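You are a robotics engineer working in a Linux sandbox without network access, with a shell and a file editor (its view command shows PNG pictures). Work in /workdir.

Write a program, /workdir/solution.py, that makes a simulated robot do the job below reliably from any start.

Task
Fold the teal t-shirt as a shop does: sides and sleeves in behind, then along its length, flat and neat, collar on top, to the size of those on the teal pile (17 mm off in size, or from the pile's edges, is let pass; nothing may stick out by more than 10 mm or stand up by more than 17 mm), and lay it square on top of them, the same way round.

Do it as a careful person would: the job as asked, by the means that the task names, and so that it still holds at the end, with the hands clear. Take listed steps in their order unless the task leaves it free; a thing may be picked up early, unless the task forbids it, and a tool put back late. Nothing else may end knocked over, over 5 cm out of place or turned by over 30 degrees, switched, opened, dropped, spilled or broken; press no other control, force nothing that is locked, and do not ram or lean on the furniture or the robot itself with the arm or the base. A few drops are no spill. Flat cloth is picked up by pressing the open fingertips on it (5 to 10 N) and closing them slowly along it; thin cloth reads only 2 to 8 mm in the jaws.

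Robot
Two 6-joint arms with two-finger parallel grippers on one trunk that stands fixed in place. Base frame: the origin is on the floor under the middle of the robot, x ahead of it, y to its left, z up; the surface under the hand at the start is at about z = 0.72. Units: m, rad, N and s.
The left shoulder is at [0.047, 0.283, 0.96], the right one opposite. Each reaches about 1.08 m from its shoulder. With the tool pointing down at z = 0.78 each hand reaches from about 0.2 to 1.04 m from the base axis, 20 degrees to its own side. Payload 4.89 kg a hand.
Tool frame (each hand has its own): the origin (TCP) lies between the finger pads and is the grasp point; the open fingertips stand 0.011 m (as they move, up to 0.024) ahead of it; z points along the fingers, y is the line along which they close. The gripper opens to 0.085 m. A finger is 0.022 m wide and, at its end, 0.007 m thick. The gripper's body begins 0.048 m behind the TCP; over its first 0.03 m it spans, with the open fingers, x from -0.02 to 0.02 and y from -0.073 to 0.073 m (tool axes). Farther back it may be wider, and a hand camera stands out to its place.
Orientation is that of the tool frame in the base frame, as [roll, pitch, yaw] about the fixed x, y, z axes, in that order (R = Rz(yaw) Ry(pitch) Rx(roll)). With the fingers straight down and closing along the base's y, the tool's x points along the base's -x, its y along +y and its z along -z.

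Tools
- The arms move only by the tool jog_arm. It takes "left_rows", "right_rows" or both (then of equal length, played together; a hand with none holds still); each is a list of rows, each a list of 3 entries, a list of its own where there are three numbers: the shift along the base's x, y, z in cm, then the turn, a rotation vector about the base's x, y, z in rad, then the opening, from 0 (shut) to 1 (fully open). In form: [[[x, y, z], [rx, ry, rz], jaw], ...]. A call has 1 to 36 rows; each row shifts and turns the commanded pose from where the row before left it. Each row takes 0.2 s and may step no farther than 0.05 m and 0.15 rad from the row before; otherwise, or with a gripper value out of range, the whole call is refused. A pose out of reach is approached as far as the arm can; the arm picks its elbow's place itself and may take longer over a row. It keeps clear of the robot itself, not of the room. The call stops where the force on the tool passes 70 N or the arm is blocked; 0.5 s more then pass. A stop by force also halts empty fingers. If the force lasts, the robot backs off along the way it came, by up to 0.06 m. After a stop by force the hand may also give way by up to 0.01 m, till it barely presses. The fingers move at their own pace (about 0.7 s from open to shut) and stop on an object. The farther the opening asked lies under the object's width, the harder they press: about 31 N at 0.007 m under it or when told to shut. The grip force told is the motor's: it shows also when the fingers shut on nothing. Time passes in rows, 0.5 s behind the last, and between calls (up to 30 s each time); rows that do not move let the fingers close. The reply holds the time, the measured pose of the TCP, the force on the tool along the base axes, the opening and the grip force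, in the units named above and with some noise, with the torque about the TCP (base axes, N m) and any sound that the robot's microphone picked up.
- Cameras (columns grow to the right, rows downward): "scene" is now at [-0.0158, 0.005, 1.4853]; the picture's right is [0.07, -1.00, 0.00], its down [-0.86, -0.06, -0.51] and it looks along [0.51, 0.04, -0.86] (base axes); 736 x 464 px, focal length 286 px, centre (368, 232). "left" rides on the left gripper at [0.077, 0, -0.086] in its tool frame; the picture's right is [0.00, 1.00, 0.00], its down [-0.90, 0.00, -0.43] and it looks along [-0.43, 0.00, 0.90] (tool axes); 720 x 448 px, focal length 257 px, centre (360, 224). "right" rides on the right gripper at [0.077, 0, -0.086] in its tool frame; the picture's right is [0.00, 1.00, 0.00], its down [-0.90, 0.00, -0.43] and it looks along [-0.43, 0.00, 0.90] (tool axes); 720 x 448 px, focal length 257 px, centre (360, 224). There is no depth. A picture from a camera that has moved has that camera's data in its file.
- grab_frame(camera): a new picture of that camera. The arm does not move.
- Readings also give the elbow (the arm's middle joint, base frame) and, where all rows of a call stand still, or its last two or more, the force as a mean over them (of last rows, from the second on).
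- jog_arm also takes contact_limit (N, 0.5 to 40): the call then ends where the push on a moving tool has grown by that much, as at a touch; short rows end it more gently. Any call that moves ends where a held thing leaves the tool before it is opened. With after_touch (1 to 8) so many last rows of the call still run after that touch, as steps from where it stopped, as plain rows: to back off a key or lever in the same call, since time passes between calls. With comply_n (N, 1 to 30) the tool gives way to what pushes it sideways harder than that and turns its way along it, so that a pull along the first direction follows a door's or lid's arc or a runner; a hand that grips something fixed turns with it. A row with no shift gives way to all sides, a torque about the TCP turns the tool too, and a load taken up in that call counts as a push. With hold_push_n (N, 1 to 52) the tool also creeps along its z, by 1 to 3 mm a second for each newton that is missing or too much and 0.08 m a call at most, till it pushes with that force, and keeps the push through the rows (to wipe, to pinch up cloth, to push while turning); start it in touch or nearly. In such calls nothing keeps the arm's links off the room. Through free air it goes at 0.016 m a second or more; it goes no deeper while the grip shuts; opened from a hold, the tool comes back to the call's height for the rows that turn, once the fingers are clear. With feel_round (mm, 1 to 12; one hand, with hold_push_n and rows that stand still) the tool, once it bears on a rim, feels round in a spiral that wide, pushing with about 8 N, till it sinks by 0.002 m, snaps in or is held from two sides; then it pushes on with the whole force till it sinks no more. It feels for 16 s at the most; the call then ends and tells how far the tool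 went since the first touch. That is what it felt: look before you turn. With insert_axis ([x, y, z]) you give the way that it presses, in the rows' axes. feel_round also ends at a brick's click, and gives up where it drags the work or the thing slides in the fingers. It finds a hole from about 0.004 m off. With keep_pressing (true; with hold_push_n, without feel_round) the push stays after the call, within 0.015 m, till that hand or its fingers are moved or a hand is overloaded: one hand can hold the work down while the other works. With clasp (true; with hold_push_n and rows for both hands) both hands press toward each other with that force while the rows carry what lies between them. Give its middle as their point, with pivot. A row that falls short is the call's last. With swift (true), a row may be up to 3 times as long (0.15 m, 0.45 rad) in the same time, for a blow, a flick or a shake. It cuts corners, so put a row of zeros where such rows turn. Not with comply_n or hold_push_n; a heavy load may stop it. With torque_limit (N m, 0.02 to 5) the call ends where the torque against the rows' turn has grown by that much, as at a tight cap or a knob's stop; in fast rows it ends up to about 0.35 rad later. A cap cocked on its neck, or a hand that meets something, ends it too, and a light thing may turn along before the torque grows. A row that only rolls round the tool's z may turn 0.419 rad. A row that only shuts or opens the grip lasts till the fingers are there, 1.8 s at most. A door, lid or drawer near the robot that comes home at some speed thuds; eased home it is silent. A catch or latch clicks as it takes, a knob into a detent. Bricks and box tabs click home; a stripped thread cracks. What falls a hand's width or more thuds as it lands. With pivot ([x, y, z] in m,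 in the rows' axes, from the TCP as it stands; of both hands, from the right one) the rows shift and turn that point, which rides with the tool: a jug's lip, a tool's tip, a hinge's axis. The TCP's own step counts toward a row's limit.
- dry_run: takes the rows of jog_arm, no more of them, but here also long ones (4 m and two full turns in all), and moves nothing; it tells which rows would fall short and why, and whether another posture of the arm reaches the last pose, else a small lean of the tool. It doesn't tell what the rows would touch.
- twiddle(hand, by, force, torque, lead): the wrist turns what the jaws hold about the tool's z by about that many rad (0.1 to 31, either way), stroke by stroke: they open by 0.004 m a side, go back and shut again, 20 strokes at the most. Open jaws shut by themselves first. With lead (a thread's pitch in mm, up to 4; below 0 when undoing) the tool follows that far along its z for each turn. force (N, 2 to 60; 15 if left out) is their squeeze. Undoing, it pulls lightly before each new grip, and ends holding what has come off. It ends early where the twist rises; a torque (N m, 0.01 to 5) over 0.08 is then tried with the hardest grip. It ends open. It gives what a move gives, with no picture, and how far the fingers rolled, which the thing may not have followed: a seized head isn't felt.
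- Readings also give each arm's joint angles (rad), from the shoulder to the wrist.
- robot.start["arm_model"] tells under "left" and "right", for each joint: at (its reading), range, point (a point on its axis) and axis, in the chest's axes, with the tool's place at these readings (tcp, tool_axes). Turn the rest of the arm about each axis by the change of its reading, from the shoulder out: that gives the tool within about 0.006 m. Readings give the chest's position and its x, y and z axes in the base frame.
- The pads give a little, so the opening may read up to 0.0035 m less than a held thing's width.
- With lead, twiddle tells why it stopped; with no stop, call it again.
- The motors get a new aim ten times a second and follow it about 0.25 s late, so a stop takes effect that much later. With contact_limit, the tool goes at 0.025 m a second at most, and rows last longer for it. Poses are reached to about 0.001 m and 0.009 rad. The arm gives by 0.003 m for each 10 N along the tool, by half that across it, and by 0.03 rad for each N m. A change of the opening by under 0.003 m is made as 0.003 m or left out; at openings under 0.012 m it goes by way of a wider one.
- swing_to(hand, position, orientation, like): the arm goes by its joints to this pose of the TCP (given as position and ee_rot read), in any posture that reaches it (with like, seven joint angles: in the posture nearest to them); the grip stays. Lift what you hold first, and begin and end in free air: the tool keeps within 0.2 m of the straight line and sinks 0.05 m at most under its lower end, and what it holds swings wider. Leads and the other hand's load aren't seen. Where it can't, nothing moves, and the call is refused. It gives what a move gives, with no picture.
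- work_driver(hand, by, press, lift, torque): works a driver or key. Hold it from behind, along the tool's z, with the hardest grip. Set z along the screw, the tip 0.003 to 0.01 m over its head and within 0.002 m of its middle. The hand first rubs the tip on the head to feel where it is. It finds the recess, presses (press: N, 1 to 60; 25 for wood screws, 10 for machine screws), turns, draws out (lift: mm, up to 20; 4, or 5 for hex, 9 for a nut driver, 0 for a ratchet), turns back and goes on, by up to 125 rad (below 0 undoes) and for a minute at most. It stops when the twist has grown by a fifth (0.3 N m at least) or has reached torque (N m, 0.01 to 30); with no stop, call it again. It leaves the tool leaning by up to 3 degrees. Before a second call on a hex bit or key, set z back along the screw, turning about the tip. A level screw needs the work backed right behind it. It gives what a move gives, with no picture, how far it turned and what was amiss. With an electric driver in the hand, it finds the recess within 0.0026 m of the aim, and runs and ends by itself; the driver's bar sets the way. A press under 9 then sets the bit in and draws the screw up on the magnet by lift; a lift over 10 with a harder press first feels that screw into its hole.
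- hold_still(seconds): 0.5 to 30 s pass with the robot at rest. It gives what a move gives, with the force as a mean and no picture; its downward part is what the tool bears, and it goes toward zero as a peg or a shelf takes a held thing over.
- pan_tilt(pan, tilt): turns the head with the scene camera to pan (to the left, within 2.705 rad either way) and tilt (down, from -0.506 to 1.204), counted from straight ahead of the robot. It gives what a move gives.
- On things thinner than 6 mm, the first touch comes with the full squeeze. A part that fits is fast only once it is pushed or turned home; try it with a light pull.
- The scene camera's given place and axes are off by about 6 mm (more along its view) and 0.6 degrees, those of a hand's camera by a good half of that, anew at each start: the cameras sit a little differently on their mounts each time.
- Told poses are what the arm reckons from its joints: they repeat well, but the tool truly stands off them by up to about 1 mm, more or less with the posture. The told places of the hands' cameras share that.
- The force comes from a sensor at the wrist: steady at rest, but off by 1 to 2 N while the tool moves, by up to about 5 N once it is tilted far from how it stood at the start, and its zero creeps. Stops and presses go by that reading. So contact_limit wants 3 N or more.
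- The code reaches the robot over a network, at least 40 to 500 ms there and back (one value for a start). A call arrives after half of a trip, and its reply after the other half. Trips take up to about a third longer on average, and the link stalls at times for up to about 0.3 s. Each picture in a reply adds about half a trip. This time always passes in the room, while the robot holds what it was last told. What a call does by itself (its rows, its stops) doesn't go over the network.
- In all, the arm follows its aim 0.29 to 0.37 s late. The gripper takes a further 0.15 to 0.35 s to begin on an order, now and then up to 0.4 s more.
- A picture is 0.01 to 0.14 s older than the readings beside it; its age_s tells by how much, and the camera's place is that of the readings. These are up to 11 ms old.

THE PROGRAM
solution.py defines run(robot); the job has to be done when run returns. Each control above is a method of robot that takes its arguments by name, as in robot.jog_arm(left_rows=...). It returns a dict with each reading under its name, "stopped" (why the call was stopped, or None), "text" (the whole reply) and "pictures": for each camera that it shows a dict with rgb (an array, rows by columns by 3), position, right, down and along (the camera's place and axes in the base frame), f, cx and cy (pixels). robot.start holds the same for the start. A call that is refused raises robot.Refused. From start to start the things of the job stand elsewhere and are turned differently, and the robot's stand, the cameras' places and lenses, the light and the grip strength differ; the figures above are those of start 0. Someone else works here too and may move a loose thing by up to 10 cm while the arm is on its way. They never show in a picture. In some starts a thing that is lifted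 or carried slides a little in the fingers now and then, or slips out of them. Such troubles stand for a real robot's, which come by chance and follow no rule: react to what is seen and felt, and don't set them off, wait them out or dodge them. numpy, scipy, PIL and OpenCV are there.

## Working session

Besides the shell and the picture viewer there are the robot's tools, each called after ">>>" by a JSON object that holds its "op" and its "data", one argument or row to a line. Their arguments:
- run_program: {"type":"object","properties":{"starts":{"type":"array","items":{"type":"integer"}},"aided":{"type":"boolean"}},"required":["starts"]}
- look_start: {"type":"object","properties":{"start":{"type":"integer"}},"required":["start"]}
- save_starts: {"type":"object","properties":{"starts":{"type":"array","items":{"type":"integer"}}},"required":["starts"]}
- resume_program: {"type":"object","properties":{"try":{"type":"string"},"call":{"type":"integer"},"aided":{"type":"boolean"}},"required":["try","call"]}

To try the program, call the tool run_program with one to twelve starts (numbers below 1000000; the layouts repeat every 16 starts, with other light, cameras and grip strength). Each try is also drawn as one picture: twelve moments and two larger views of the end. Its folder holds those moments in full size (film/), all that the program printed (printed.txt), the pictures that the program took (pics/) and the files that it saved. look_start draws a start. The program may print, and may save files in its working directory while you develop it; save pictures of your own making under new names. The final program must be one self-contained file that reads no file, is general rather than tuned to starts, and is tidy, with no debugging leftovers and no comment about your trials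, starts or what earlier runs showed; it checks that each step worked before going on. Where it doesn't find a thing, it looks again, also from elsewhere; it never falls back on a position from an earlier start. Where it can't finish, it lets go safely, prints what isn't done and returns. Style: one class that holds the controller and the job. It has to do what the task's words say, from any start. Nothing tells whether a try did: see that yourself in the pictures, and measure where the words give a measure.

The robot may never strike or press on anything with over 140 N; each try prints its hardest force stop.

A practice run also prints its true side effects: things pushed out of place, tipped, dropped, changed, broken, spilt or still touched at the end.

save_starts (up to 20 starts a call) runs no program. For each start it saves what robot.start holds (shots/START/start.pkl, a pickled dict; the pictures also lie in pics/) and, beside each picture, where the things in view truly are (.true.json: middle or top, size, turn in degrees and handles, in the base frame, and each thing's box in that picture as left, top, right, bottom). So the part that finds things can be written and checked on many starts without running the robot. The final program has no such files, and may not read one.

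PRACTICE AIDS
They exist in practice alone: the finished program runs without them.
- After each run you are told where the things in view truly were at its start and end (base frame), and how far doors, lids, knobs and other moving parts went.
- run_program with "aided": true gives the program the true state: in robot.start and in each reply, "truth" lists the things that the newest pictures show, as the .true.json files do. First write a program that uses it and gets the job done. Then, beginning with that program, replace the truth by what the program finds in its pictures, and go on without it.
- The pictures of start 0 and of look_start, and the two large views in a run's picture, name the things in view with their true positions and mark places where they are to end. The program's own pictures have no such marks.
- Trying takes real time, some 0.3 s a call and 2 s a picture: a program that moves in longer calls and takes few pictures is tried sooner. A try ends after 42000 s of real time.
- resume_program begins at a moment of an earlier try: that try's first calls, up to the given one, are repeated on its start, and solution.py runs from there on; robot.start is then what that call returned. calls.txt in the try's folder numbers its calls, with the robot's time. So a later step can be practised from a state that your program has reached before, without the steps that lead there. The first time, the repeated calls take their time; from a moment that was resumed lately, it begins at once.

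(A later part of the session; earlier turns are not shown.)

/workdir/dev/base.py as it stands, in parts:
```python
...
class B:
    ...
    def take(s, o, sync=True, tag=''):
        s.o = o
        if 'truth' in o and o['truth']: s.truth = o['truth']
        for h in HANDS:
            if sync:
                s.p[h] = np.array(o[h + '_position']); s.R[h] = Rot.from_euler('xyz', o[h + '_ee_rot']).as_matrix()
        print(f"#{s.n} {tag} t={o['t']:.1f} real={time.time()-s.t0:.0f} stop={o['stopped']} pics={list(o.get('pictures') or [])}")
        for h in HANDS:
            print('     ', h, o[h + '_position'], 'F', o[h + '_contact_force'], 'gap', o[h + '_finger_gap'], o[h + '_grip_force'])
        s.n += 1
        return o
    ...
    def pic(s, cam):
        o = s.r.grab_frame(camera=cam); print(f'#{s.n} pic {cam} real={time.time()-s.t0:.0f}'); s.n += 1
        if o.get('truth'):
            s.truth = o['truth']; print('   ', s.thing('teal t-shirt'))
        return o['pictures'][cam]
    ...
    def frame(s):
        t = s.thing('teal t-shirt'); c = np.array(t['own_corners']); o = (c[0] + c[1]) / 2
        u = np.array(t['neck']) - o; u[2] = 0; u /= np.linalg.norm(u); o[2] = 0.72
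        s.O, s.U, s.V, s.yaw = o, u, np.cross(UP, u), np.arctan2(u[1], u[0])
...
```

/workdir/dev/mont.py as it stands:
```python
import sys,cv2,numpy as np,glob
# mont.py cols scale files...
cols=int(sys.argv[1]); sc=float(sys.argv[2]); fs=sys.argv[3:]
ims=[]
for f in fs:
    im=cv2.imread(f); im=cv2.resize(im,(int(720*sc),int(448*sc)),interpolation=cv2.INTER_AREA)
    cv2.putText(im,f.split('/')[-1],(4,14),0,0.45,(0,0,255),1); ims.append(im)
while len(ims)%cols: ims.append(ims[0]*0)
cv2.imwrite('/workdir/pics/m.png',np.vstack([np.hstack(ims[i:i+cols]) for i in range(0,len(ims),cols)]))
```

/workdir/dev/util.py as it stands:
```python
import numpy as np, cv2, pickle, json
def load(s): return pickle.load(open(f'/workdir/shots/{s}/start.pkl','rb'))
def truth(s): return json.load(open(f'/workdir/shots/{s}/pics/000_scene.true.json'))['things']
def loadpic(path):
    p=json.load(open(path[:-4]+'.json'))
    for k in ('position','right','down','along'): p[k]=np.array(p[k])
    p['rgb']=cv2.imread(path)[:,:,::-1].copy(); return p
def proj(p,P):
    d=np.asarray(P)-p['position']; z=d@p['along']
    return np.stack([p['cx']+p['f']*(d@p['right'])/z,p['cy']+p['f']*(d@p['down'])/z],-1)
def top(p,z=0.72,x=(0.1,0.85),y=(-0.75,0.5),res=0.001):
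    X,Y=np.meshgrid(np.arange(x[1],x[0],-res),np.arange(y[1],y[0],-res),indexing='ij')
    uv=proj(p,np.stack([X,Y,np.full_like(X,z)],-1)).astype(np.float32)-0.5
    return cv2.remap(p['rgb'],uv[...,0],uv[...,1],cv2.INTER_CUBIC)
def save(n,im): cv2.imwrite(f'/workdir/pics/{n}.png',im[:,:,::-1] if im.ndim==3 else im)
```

>>> {"op": "run_program", "data": {
  "starts": [0,2,4,5,6,9,10,12,13,15,23,39],
  "aided": true
}}

```text
start 0: the program ran to its end; ended at 21 s after 19 calls; force stops 0; side effects: none; picture: runs/006_start0/film.png
truly, at the start (base frame, m): teal t-shirt middle [0.498, -0.064, 0.722], its own corners (two of the hem, then the upper outer ends) [[0.261, -0.223, 0.722], [0.273, 0.11, 0.722], [0.622, 0.184, 0.723], [0.604, -0.32, 0.723]], the middle of its top edge [0.701, -0.071, 0.722], 100% lying open; folded teal t-shirt middle [0.375, -0.444, 0.751], turned -118.0 degrees; folded teal t-shirt middle [0.368, -0.446, 0.73], turned -121.0 degrees
truly, at the end (base frame, m): teal t-shirt middle [0.498, -0.064, 0.722], its own corners (two of the hem, then the upper outer ends) [[0.261, -0.223, 0.722], [0.273, 0.11, 0.722], [0.622, 0.184, 0.723], [0.604, -0.32, 0.723]], the middle of its top edge [0.701, -0.071, 0.722], 100% lying open; folded teal t-shirt middle [0.375, -0.444, 0.751], turned -118.0 degrees; folded teal t-shirt middle [0.368, -0.446, 0.73], turned -121.0 degrees

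start 2: the program crashed; ended at 14 s after 11 calls; force stops 0; side effects: none; picture: runs/006_start2/film.png
truly, at the start (base frame, m): teal t-shirt middle [0.482, 0.011, 0.722], its own corners (two of the hem, then the upper outer ends) [[0.275, -0.186, 0.722], [0.23, 0.144, 0.722], [0.562, 0.276, 0.723], [0.63, -0.224, 0.723]], the middle of its top edge [0.683, 0.038, 0.722], 100% lying open; folded teal t-shirt middle [0.337, -0.272, 0.751], turned -88.0 degrees; folded teal t-shirt middle [0.336, -0.28, 0.73], turned -91.0 degrees
truly, at the end (base frame, m): teal t-shirt middle [0.482, 0.011, 0.722], its own corners (two of the hem, then the upper outer ends) [[0.275, -0.186, 0.722], [0.23, 0.144, 0.722], [0.562, 0.276, 0.723], [0.63, -0.224, 0.723]], the middle of its top edge [0.683, 0.038, 0.722], 100% lying open; stop cap middle [0.398, -0.781, 0.738], turned -90.0 degrees; stop cap middle [0.452, -0.781, 0.738], turned -90.0 degrees; stop cap middle [0.344, -0.781, 0.738], turned -90.0 degrees; stop cap middle [0.506, -0.781, 0.738], turned -90.0 degrees; parts board middle [0.425, -0.813, 0.731], turned -90.0 degrees; felt brake washer middle [0.398, -0.838, 0.738], turned -90.0 degrees; felt brake washer middle [0.452, -0.838, 0.738], turned -90.0 degrees; felt brake washer middle [0.344, -0.838, 0.738], turned -90.0 degrees; felt brake washer middle [0.506, -0.838, 0.738], turned -90.0 degrees; purple yarn spool middle [0.395, -0.935, 0.755], turned -90.0 degrees
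#0  t=0.0 real=0 stop=None pics=['scene', 'right', 'left']
      left [0.5568, 0.2746, 1.0364] F [0.0, 0.0, 0.0] gap 0.0851 0.1
      right [0.5523, -0.2395, 0.9775] F [0.0, 0.0, 0.0] gap 0.0851 0.0
2
#1  t=1.5 real=1 stop=None pics=[]
      left [0.4505, 0.1706, 1.0795] F [0.4, -0.2, 0.1] gap 0.0851 0.0
      right [0.4505, -0.1498, 1.0801] F [0.4, 0.1, -0.4] gap 0.0851 0.1
#2  t=4.8 real=5 stop=None pics=[]
      left [0.4797, 0.1503, 0.92] F [0.2, -0.9, -0.1] gap 0.0851 0.0
      right [0.4807, -0.1301, 0.9194] F [0.2, 0.1, -0.3] gap 0.0851 0.0
#3  t=7.8 real=9 stop=None pics=[]
      left [0.5209, 0.1603, 1.04] F [0.6, -0.7, -0.2] gap 0.0851 0.0
      right [0.5202, -0.1398, 1.0403] F [0.0, 0.1, -0.8] gap 0.0851 0.2
#4  t=13.5 real=15 stop=None pics=[]
      left [0.4993, 0.4198, 1.0501] F [0.7, -1.1, 0.4] gap 0.0851 0.0
      right [0.4195, -0.5996, 1.0502] F [0.3, 0.3, -0.2] gap 0.0851 0.0
Traceback (most recent call last):
  File "solution.py", line 139, in run
    p = np.array(s.thing('folded teal t-shirt')['centre'])
                 ~~~~~~~~~~~~~~~~~~~~~~~~~~~~~~^^^^^^^^^^
TypeError: 'NoneType' object is not subscriptable

start 4: the program ran to its end; ended at 21 s after 19 calls; force stops 0; side effects: none; picture: runs/006_start4/film.png
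truly, at the start (base frame, m): teal t-shirt middle [0.452, 0.02, 0.722], its own corners (two of the hem, then the upper outer ends) [[0.241, -0.173, 0.722], [0.203, 0.158, 0.722], [0.537, 0.284, 0.723], [0.596, -0.218, 0.723]], the middle of its top edge [0.653, 0.043, 0.722], 100% lying open; folded teal t-shirt middle [0.375, -0.397, 0.751], turned -87.0 degrees; folded teal t-shirt middle [0.375, -0.404, 0.73], turned -90.0 degrees
truly, at the end (base frame, m): teal t-shirt middle [0.452, 0.02, 0.722], its own corners (two of the hem, then the upper outer ends) [[0.241, -0.173, 0.722], [0.203, 0.158, 0.722], [0.537, 0.284, 0.723], [0.596, -0.218, 0.723]], the middle of its top edge [0.653, 0.043, 0.722], 100% lying open; folded teal t-shirt middle [0.375, -0.397, 0.751], turned -87.0 degrees; folded teal t-shirt middle [0.375, -0.404, 0.73], turned -90.0 degrees

start 5: the program ran to its end; ended at 25 s after 19 calls; force stops 0; side effects: none; picture: runs/006_start5/film.png
truly, at the start (base frame, m): teal t-shirt middle [0.422, 0.018, 0.722], its own corners (two of the hem, then the upper outer ends) [[0.193, -0.151, 0.722], [0.189, 0.182, 0.722], [0.534, 0.272, 0.723], [0.54, -0.233, 0.723]], the middle of its top edge [0.625, 0.02, 0.722], 100% lying open; folded teal t-shirt middle [0.5, -0.449, 0.751], turned -85.0 degrees; folded teal t-shirt middle [0.502, -0.455, 0.73], turned -88.0 degrees
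truly, at the end (base frame, m): teal t-shirt middle [0.422, 0.018, 0.722], its own corners (two of the hem, then the upper outer ends) [[0.193, -0.151, 0.722], [0.189, 0.182, 0.722], [0.534, 0.272, 0.723], [0.54, -0.233, 0.723]], the middle of its top edge [0.625, 0.02, 0.722], 100% lying open; folded teal t-shirt middle [0.5, -0.449, 0.751], turned -85.0 degrees; folded teal t-shirt middle [0.502, -0.455, 0.73], turned -88.0 degrees

start 6: the program ran to its end; ended at 26 s after 19 calls; force stops 0; side effects: none; picture: runs/006_start6/film.png
truly, at the start (base frame, m): teal t-shirt middle [0.472, 0.02, 0.722], its own corners (two of the hem, then the upper outer ends) [[0.217, -0.107, 0.722], [0.27, 0.222, 0.722], [0.626, 0.25, 0.723], [0.545, -0.248, 0.723]], the middle of its top edge [0.672, -0.013, 0.722], 100% lying open; folded teal t-shirt middle [0.394, -0.455, 0.751], turned -86.0 degrees; folded teal t-shirt middle [0.396, -0.461, 0.73], turned -88.0 degrees
truly, at the end (base frame, m): teal t-shirt middle [0.472, 0.02, 0.722], its own corners (two of the hem, then the upper outer ends) [[0.217, -0.107, 0.722], [0.27, 0.222, 0.722], [0.626, 0.25, 0.723], [0.545, -0.248, 0.723]], the middle of its top edge [0.672, -0.013, 0.722], 100% lying open; folded teal t-shirt middle [0.394, -0.455, 0.751], turned -86.0 degrees; folded teal t-shirt middle [0.396, -0.461, 0.73], turned -88.0 degrees

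start 9: the program ran to its end; ended at 20 s after 19 calls; force stops 0; side effects: none; picture: runs/006_start9/film.png
truly, at the start (base frame, m): teal t-shirt middle [0.434, -0.13, 0.722], its own corners (two of the hem, then the upper outer ends) [[0.24, -0.339, 0.722], [0.174, -0.012, 0.722], [0.497, 0.14, 0.723], [0.596, -0.354, 0.723]], the middle of its top edge [0.633, -0.09, 0.722], 100% lying open; folded teal t-shirt middle [0.36, -0.528, 0.751], turned -62.0 degrees; folded teal t-shirt middle [0.363, -0.539, 0.73], turned -65.0 degrees
truly, at the end (base frame, m): teal t-shirt middle [0.434, -0.13, 0.722], its own corners (two of the hem, then the upper outer ends) [[0.24, -0.339, 0.722], [0.174, -0.012, 0.722], [0.497, 0.14, 0.723], [0.596, -0.354, 0.723]], the middle of its top edge [0.633, -0.09, 0.722], 100% lying open; folded teal t-shirt middle [0.36, -0.528, 0.751], turned -62.0 degrees; folded teal t-shirt middle [0.363, -0.539, 0.73], turned -65.0 degrees

start 10: the program ran to its end; ended at 23 s after 19 calls; force stops 0; side effects: none; picture: runs/006_start10/film.png
truly, at the start (base frame, m): teal t-shirt middle [0.502, -0.118, 0.722], its own corners (two of the hem, then the upper outer ends) [[0.235, -0.218, 0.722], [0.322, 0.104, 0.722], [0.679, 0.096, 0.723], [0.547, -0.391, 0.723]], the middle of its top edge [0.698, -0.171, 0.722], 100% lying open; folded teal t-shirt middle [0.427, -0.501, 0.751], turned -97.0 degrees; folded teal t-shirt middle [0.425, -0.516, 0.73], turned -100.0 degrees
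truly, at the end (base frame, m): teal t-shirt middle [0.502, -0.118, 0.722], its own corners (two of the hem, then the upper outer ends) [[0.235, -0.218, 0.722], [0.322, 0.104, 0.722], [0.679, 0.096, 0.723], [0.547, -0.391, 0.723]], the middle of its top edge [0.698, -0.171, 0.722], 100% lying open; folded teal t-shirt middle [0.427, -0.501, 0.751], turned -97.0 degrees; folded teal t-shirt middle [0.425, -0.516, 0.73], turned -100.0 degrees

start 12: the program ran to its end; ended at 27 s after 19 calls; force stops 0; side effects: none; picture: runs/006_start12/film.png
truly, at the start (base frame, m): teal t-shirt middle [0.484, -0.049, 0.722], its own corners (two of the hem, then the upper outer ends) [[0.231, -0.181, 0.722], [0.279, 0.149, 0.722], [0.634, 0.184, 0.723], [0.562, -0.315, 0.723]], the middle of its top edge [0.685, -0.078, 0.722], 100% lying open; folded teal t-shirt middle [0.459, -0.457, 0.751], turned -119.0 degrees; folded teal t-shirt middle [0.452, -0.459, 0.73], turned -122.0 degrees
truly, at the end (base frame, m): teal t-shirt middle [0.484, -0.049, 0.722], its own corners (two of the hem, then the upper outer ends) [[0.231, -0.181, 0.722], [0.279, 0.149, 0.722], [0.634, 0.184, 0.723], [0.562, -0.315, 0.723]], the middle of its top edge [0.685, -0.078, 0.722], 100% lying open; folded teal t-shirt middle [0.459, -0.457, 0.751], turned -119.0 degrees; folded teal t-shirt middle [0.452, -0.459, 0.73], turned -122.0 degrees

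start 13: the program ran to its end; ended at 23 s after 19 calls; force stops 0; side effects: none; picture: runs/006_start13/film.png
truly, at the start (base frame, m): teal t-shirt middle [0.436, 0.13, 0.722], its own corners (two of the hem, then the upper outer ends) [[0.215, -0.05, 0.722], [0.195, 0.283, 0.722], [0.536, 0.389, 0.723], [0.566, -0.115, 0.723]], the middle of its top edge [0.639, 0.142, 0.722], 100% lying open; folded teal t-shirt middle [0.404, -0.307, 0.751], turned -111.0 degrees; folded teal t-shirt middle [0.399, -0.311, 0.73], turned -114.0 degrees
truly, at the end (base frame, m): teal t-shirt middle [0.436, 0.13, 0.722], its own corners (two of the hem, then the upper outer ends) [[0.215, -0.05, 0.722], [0.195, 0.283, 0.722], [0.536, 0.389, 0.723], [0.566, -0.115, 0.723]], the middle of its top edge [0.639, 0.142, 0.722], 100% lying open; folded teal t-shirt middle [0.404, -0.307, 0.751], turned -111.0 degrees; folded teal t-shirt middle [0.399, -0.311, 0.73], turned -114.0 degrees

start 15: the program ran to its end; ended at 27 s after 19 calls; force stops 0; side effects: none; picture: runs/006_start15/film.png
truly, at the start (base frame, m): teal t-shirt middle [0.446, -0.1, 0.722], its own corners (two of the hem, then the upper outer ends) [[0.171, -0.177, 0.722], [0.286, 0.136, 0.722], [0.64, 0.097, 0.723], [0.466, -0.376, 0.723]], the middle of its top edge [0.636, -0.17, 0.722], 100% lying open; folded teal t-shirt middle [0.466, -0.547, 0.751], turned -113.0 degrees; folded teal t-shirt middle [0.46, -0.549, 0.73], turned -116.0 degrees
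truly, at the end (base frame, m): teal t-shirt middle [0.446, -0.1, 0.722], its own corners (two of the hem, then the upper outer ends) [[0.171, -0.177, 0.722], [0.286, 0.136, 0.722], [0.64, 0.097, 0.723], [0.466, -0.376, 0.723]], the middle of its top edge [0.636, -0.17, 0.722], 100% lying open; folded teal t-shirt middle [0.466, -0.547, 0.751], turned -113.0 degrees; folded teal t-shirt middle [0.46, -0.549, 0.73], turned -116.0 degrees

start 23: the program ran to its end; ended at 31 s after 19 calls; force stops 0; side effects: none; picture: runs/006_start23/film.png
truly, at the start (base frame, m): teal t-shirt middle [0.477, 0.01, 0.722], its own corners (two of the hem, then the upper outer ends) [[0.238, -0.146, 0.722], [0.254, 0.187, 0.722], [0.604, 0.256, 0.723], [0.58, -0.248, 0.723]], the middle of its top edge [0.68, 0.0, 0.722], 100% lying open; folded teal t-shirt middle [0.462, -0.446, 0.751], turned -97.0 degrees; folded teal t-shirt middle [0.46, -0.46, 0.73], turned -99.0 degrees
truly, at the end (base frame, m): teal t-shirt middle [0.477, 0.01, 0.722], its own corners (two of the hem, then the upper outer ends) [[0.238, -0.146, 0.722], [0.254, 0.187, 0.722], [0.604, 0.256, 0.723], [0.58, -0.248, 0.723]], the middle of its top edge [0.68, 0.0, 0.722], 100% lying open; folded teal t-shirt middle [0.462, -0.446, 0.751], turned -97.0 degrees; folded teal t-shirt middle [0.46, -0.46, 0.73], turned -99.0 degrees

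start 39: the program ran to its end; ended at 22 s after 19 calls; force stops 0; side effects: none; picture: runs/006_start39/film.png
truly, at the start (base frame, m): teal t-shirt middle [0.477, 0.01, 0.722], its own corners (two of the hem, then the upper outer ends) [[0.238, -0.146, 0.722], [0.254, 0.187, 0.722], [0.604, 0.256, 0.723], [0.58, -0.248, 0.723]], the middle of its top edge [0.68, 0.0, 0.722], 100% lying open; folded teal t-shirt middle [0.462, -0.446, 0.751], turned -97.0 degrees; folded teal t-shirt middle [0.46, -0.46, 0.73], turned -99.0 degrees
truly, at the end (base frame, m): teal t-shirt middle [0.477, 0.01, 0.722], its own corners (two of the hem, then the upper outer ends) [[0.238, -0.146, 0.722], [0.254, 0.187, 0.722], [0.604, 0.256, 0.723], [0.58, -0.248, 0.723]], the middle of its top edge [0.68, 0.0, 0.722], 100% lying open; folded teal t-shirt middle [0.462, -0.446, 0.751], turned -97.0 degrees; folded teal t-shirt middle [0.46, -0.46, 0.73], turned -99.0 degrees
```

```bash
cd /workdir; ls runs runs/*_start2; grep -h "stop=s" runs/006*/printed.txt
```

```text
runs:
002_start15
003_start7
005_start23
005_start39
005_start55
005_start7
006_start0
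006_start10
006_start12
006_start13
006_start15
006_start2
006_start23
006_start39
006_start4
006_start5
006_start6
006_start9

runs/006_start2:
calls.txt
film
film.png
pics
printed.txt
solution.py
```

```bash
cd /workdir; python3 dev/mont.py 4 0.62 $(ls runs/006_start10/pics/*.png | tail -n 11) $(ls runs/006_start2/pics/*.png | tail -n 1)
```

```text
(no output)
```

View /workdir/pics/m.png

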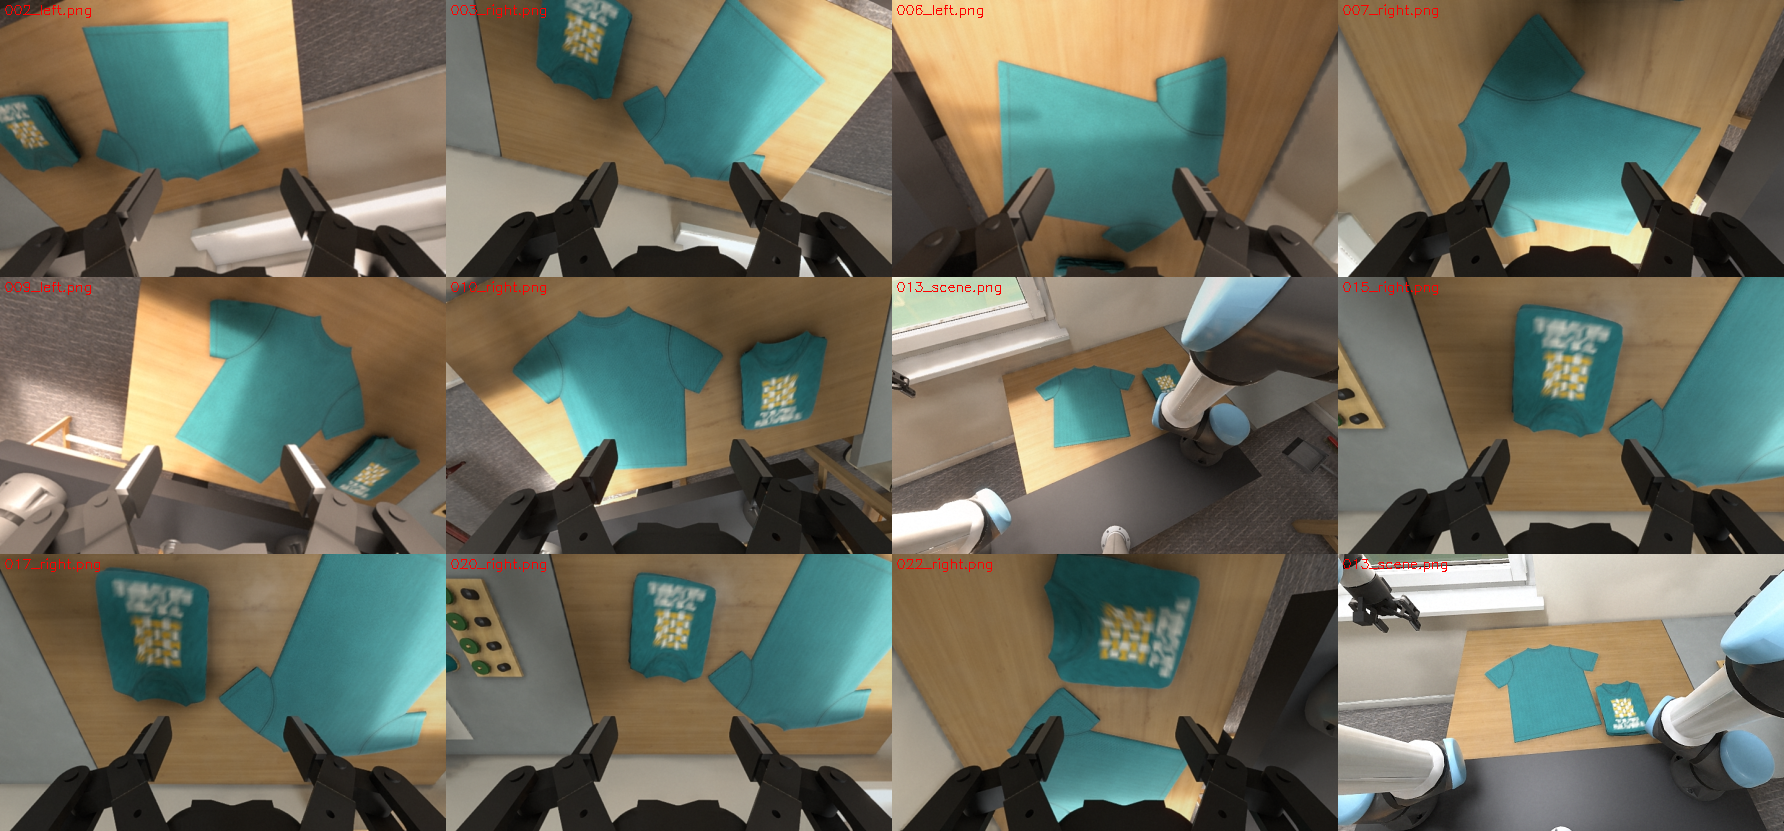

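```bash
cd /workdir && ls runs/006_start10 && cat > dev/vision.py <<'EOF'
import cv2
import numpy as np
from scipy import ndimage
from scipy.optimize import least_squares
from scipy.spatial.transform import Rotation

def teal_mask(rgb):
    r, g, b = np.moveaxis(cv2.GaussianBlur(rgb.astype(np.float32), (0, 0), 0.8), 2, 0)
    mask = (g - r > 0.12 * (g + r) + 3) & (np.abs(b - g) < 0.6 * (g - r) + 2)
    return cv2.morphologyEx(mask.astype(np.uint8), cv2.MORPH_OPEN, np.ones((3, 3), np.uint8))

def edge_pixels(rgb):
    mask = ndimage.binary_fill_holes(teal_mask(rgb)).astype(np.uint8)
    img = rgb.astype(np.float32); found = []
    steps = np.linspace(-3, 3, 25)
    for c in cv2.findContours(mask, cv2.RETR_EXTERNAL, cv2.CHAIN_APPROX_NONE)[0]:
        if len(c) < 80: continue
        c = ndimage.gaussian_filter1d(c[:, 0].astype(float), 1.5, axis=0, mode='wrap')
        t = np.roll(c, -2, 0) - np.roll(c, 2, 0)
        n = np.c_[-t[:, 1], t[:, 0]] / (np.linalg.norm(t, axis=1)[:, None] + 1e-9)
        s = (c[:, None] + steps[None, :, None] * n[:, None]).astype(np.float32)
        col = cv2.remap(img, s[..., 0], s[..., 1], cv2.INTER_LINEAR)
        v = (col[..., 1] + col[..., 2]) / 2 - col[..., 0]
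        share = np.clip((v - v[:, -1:]) / np.maximum(v[:, :1] - v[:, -1:], 1), 0, 1).mean(1)
        p = c + n * (share - 0.5)[:, None] * 6.25
        out = col[:, -1]
        ok = (out[:, 0] - out[:, 2] > 0.11 * (out[:, 0] + out[:, 2]) + 4) & (p > 4).all(1) & (p < np.array(mask.shape[::-1]) - 5).all(1)
        found.append(p[ok])
    return np.vstack(found) + 0.5 if found else np.zeros((0, 2))

def camera(pic, fix):
    A = np.array([pic['right'], pic['down'], pic['along']]).T
    return np.array(pic['position']) + A @ fix[:3], A @ Rotation.from_rotvec(fix[3:]).as_matrix()

def on_plane(pic, px, z, fix=np.zeros(6)):
    C, A = camera(pic, fix)
    d = np.c_[(px[:, 0] - pic['cx']) / pic['f'], (px[:, 1] - pic['cy']) / pic['f'], np.ones(len(px))] @ A.T
    return (C + d * ((z - C[2]) / np.minimum(d[:, 2:], -1e-3)))[:, :2]

def poly_dist(P, poly):
    a, d = poly, np.roll(poly, -1, 0) - poly
    rel = P[:, None] - a
    t = np.clip((rel * d).sum(2) / (d * d).sum(1), 0, 1)
    dist = np.linalg.norm(rel - t[..., None] * d, axis=2)
    k = dist.argmin(1); i = np.arange(len(P))
    return dist[i, k] * np.sign(rel[i, k, 0] * d[k, 1] - rel[i, k, 1] * d[k, 0])

HALF = np.array([[0, .167], [.267, .167], [.252, .206], [.34, .259], [.412, .14], [.441, .068], [.452, .054], [.437, .025]])
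def shirt_poly(pose, half):
    c, s = np.cos(pose[2]), np.sin(pose[2])
    return np.vstack([half, half[::-1] * (1, -1)]) @ np.array([[c, s], [-s, c]]) + pose[:2]
EOF
cat > dev/t1.py <<'EOF'
from util import *; from vision import *
import glob,time
np.set_printoptions(precision=1,suppress=True,linewidth=200)
for f in sorted(glob.glob('/workdir/runs/006*/survey.pkl')):
    d=pickle.load(open(f,'rb')); k=int(f.split('start')[1].split('/')[0]); t=truth(k)[0]
    c=np.array(t['own_corners'])[:,:2]; o=(c[0]+c[1])/2; u=np.array(t['neck'][:2])-o
    pose=np.r_[o,np.arctan2(u[1],u[0])]
    t0=time.time()
    V=[]
    for tag,cam,r in d['views']:
        if tag!='cal': continue
        p=r['pictures'][cam]; e=edge_pixels(p['rgb']); P=on_plane(p,e,0.7225)
        e=e[np.abs(poly_dist(P,shirt_poly(pose,HALF)))<0.02][::4]
        V.append((cam=='right',p,e))
    def res(x):
        half=HALF+np.r_[0,x[3:18]].reshape(-1,2); poly=shirt_poly(x[:3],half); fx=x[18:].reshape(2,6)
        P=np.vstack([on_plane(p,e,0.7225,fx[int(i)]) for i,p,e in V])
        return np.r_[poly_dist(P,poly)/0.001,(fx/np.r_[[.003]*3,[.006]*3]).ravel(),x[3:18]/0.01]
    x0=np.r_[pose+[.006,-.006,.01],np.zeros(27)]
    s=least_squares(res,x0,loss='soft_l1',x_scale=0.01,max_nfev=15); x=s.x
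    half=HALF+np.r_[0,x[3:18]].reshape(-1,2); poly=shirt_poly(x[:3],half)
    print(k,[len(v[2]) for v in V],'med %.2f'%np.median(np.abs(s.fun)),'err',((poly[[15,0]]-c[:2])*1000).ravel(),'fix',x[18:]*1000,'%.1fs'%(time.time()-t0))
print(half*1000)
d=pickle.load(open('/workdir/runs/006_start10/survey.pkl','rb'));ims=[]
for i in (2,10):
    tag,cam,r=d['views'][i];p=r['pictures'][cam];im=np.clip(255*(p['rgb']/255.)**0.5,0,255).astype(np.uint8)
    for z,col in ((0.7975,(255,0,0)),(0.77,(0,255,0))):
        for q in proj(p,np.array([[0.17,y,z] for y in np.arange(-.5,.2,.02) if abs(y-p['position'][1])<.3])): cv2.circle(im,tuple(int(a) for a in q),2,col,-1)
    ims.append(im)
save('t',np.hstack(ims))
EOF
cd dev; python3 t1.py
```

```text
calls.txt
film
film.png
pics
printed.txt
solution.py
survey.pkl
0 [216, 212, 260, 261, 221, 219] med 0.48 err [-0.4  2.2  0.1 -0.8] fix [-1.9  1.7  4.2 -0.2  0.3 -7.2  4.2 -0.8  4.3  1.9 -0.4  6.7] 1.1s
10 [230, 182, 275, 230, 224, 212] med 0.47 err [ 0.6  3.4  0.  -1.1] fix [ 2.2 -0.7  8.5  5.1  1.4  0.5 -4.   2.1  4.2 -0.7 -1.9  3.4] 1.0s
12 [224, 195, 273, 261, 228, 216] med 0.49 err [-1.4  2.9 -1.6 -0.3] fix [-0.3 -2.2  6.1  5.2 -4.6 -2.2 -3.5  5.   4.4 -0.8 -0.8  4.9] 1.0s
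13 [205, 218, 257, 267, 214, 222] med 0.47 err [-3.2  2.9 -0.7  0.6] fix [ 3.8  0.5 -0.4  1.3 -3.2 -8.9 -2.2 -3.3  2.3  2.9  3.5 12.8] 1.0s
15 [228, 186, 267, 244, 217, 212] med 0.44 err [-1.3  1.6 -1.9  0.4] fix [ 0.1  1.  -3.5 -7.6 -3.5  2.7  0.7  0.9  3.3  2.6 -8.5  5.4] 1.0s
23 [209, 207, 238, 258, 214, 217] med 0.44 err [-3.   1.8 -1.8 -0.3] fix [ 2.5  4.1 -8.4 -0.9  3.3  2.9  0.6 -0.1 -1.6  1.1  5.2 -1.4] 1.0s
39 [211, 206, 253, 254, 217, 217] med 0.48 err [ 1.7  3.   0.3 -2.4] fix [-0.6 -1.  -2.   3.8 -5.6 -8.3 -1.9  1.1  1.5  2.2  1.4 -2.8] 1.1s
4 [178, 214, 231, 241, 217, 213] med 0.44 err [ 0.7  1.9 -0.6 -1.8] fix [-1.4 -0.1  6.5 -2.8 -1.4 -3.3 -2.4  0.6 -5.9  6.5  4.3 -8.2] 1.0s
5 [210, 213, 254, 263, 214, 217] med 0.44 err [ 0.6  2.5  0.9 -0.3] fix [-2.6 -1.5 -1.9  0.3  0.9 -2.   0.5 -2.7 -1.2  2.5  2.9  5.5] 1.3s
6 [223, 189, 266, 241, 219, 218] med 0.50 err [-1.4  0.2 -1.6 -1.8] fix [ 2.7 -0.8  0.3  5.8  2.1 -4.   3.2 -3.5  9.1  0.5  3.6 -3.6] 0.9s
9 [190, 224, 250, 266, 216, 218] med 0.48 err [ 0.4 -0.2 -0.7 -4.2] fix [-1.8 -1.9  4.   1.8 -8.7 -2.5 -1.7 -1.2 -1.5 -2.3  5.7 -6.6] 1.1s
[[  0.  164.9]
 [264.9 165.1]
 [247.9 204. ]
 [340.7 262.1]
 [399.  162.8]
 [437.4  67.3]
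 [447.8  54.2]
 [434.3  23. ]]
```

View /workdir/pics/t.png

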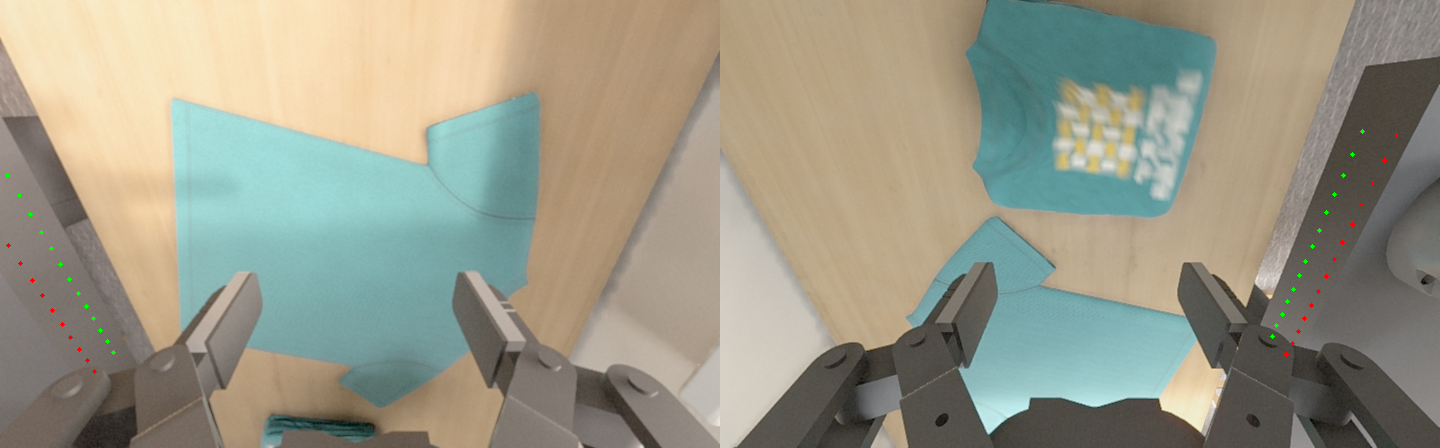

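```bash
cd /workdir/dev && cat > t2.py <<'EOF'
from util import *; from vision import *
import glob,time
np.set_printoptions(precision=1,suppress=True,linewidth=200)
FX={}
for f in sorted(glob.glob('/workdir/runs/006*/survey.pkl')):
    d=pickle.load(open(f,'rb')); k=int(f.split('start')[1].split('/')[0]); t=truth(k)[0]
    c=np.array(t['own_corners'])[:,:2]; o=(c[0]+c[1])/2; u=np.array(t['neck'][:2])-o
    pose=np.r_[o,np.arctan2(u[1],u[0])]
    V=[]
    for tag,cam,r in d['views']:
        if tag!='cal': continue
        p=r['pictures'][cam]; e=edge_pixels(p['rgb']); P=on_plane(p,e,0.7225)
        e=e[np.abs(poly_dist(P,shirt_poly(pose,HALF)))<0.02][::4]
        V.append((cam=='right',p,e))
    def und(e,k):
        q=(e-(360,224))/257; return q*(1+k[0]+k[1]*(q**2).sum(1,keepdims=True))*257+(360,224)
    def res(x):
        half=HALF+np.r_[0,x[3:18]].reshape(-1,2); poly=shirt_poly(x[:3],half); fx=x[18:30].reshape(2,6); kk=x[30:].reshape(2,2)
        P=np.vstack([on_plane(p,und(e,kk[int(i)]),0.7225,fx[int(i)]) for i,p,e in V])
        return np.r_[poly_dist(P,poly)/0.001,(fx/np.r_[[.003]*3,[.006]*3]).ravel(),x[3:18]/0.01,x[30:]/0.02]
    x0=np.r_[pose+[.006,-.006,.01],np.zeros(31)]
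    s=least_squares(res,x0,loss='soft_l1',x_scale=0.01,max_nfev=25); x=s.x
    half=HALF+np.r_[0,x[3:18]].reshape(-1,2); poly=shirt_poly(x[:3],half)
    print(k,'med %.2f'%np.median(np.abs(s.fun)),'err',((poly[[15,0]]-c[:2])*1000).ravel(),'fix',x[18:30]*1000,x[30:]*1000)
print((half*1000).ravel())
EOF
python3 t2.py
```

```text
0 med 0.45 err [-0.4  2.3  0.1 -0.9] fix [-2.   2.2  4.7  1.1  0.5 -7.4  4.4 -0.5  3.9  2.7 -0.6  6.7] [ 4.2 -4.2  1.3 -3.5]
10 med 0.42 err [ 0.5  3.5 -0.2 -1.2] fix [ 2.1 -0.1 10.2  7.   1.6  0.3 -4.   2.5  4.7  0.5 -1.8  3.3] [ 8.9 -6.8  4.4 -4. ]
12 med 0.46 err [-1.4  3.1 -1.6 -0.1] fix [-0.3 -2.1  6.9  6.  -4.5 -2.1 -3.6  4.7  7.8 -0.8 -0.7  5.2] [ 4.3 -4.   9.   0.5]
13 med 0.46 err [-3.2  2.9 -0.8  0.5] fix [ 3.8  0.5  2.2  1.7 -3.2 -9.  -2.2 -3.   4.8  4.2  3.4 12.9] [ 7.4 -0.6  9.3 -4.1]
15 med 0.37 err [-1.4  1.6 -2.   0.4] fix [ 0.2  1.2  0.2 -6.5 -3.7  3.   0.6  0.6  8.3  3.  -8.2  5.2] [10.9 -1.8 13.9 -1.5]
23 med 0.40 err [-2.9  1.8 -1.7 -0.2] fix [ 2.6  4.  -4.6 -0.6  3.2  2.9  0.5 -0.3  2.1  1.3  5.2 -1.3] [9.7 0.  9.6 0.3]
39 med 0.44 err [ 1.5  3.1  0.1 -2.6] fix [-0.8 -0.2 -0.8  6.2 -5.  -8.5 -1.6  1.9  1.5  4.4  0.8 -2.7] [ 8.9 -8.5  5.9 -8.6]
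4 med 0.42 err [ 0.6  2.1 -0.6 -1.7] fix [-1.5  0.1  4.9 -2.3 -1.3 -3.1 -2.3  1.1 -3.6  8.   4.  -8. ] [-1.9 -3.6  8.5 -3.8]
5 med 0.42 err [ 0.4  2.6  0.8 -0.5] fix [-2.7 -1.  -0.9  1.7  1.2 -2.1  0.6 -2.   0.3  4.4  2.5  5.6] [ 5.7 -4.6  8.1 -6.8]
6 med 0.48 err [-1.5  0.3 -1.7 -1.8] fix [ 2.7 -0.6  1.9  6.7  2.1 -3.9  3.3 -3.2 13.1  1.8  3.3 -3.4] [ 7.  -4.2 12.3 -1.8]
9 med 0.45 err [ 0.3 -0.1 -0.8 -4.2] fix [-1.9 -1.8  3.9  2.1 -8.5 -2.5 -1.6 -0.6  0.4 -0.6  5.5 -6.5] [ 0.9 -1.5  8.7 -6. ]
[  0.  164.9 265.  165.3 247.9 204.1 340.7 262.1 399.1 163.  437.8  66.7 448.   54.5 434.5  22.9]
```

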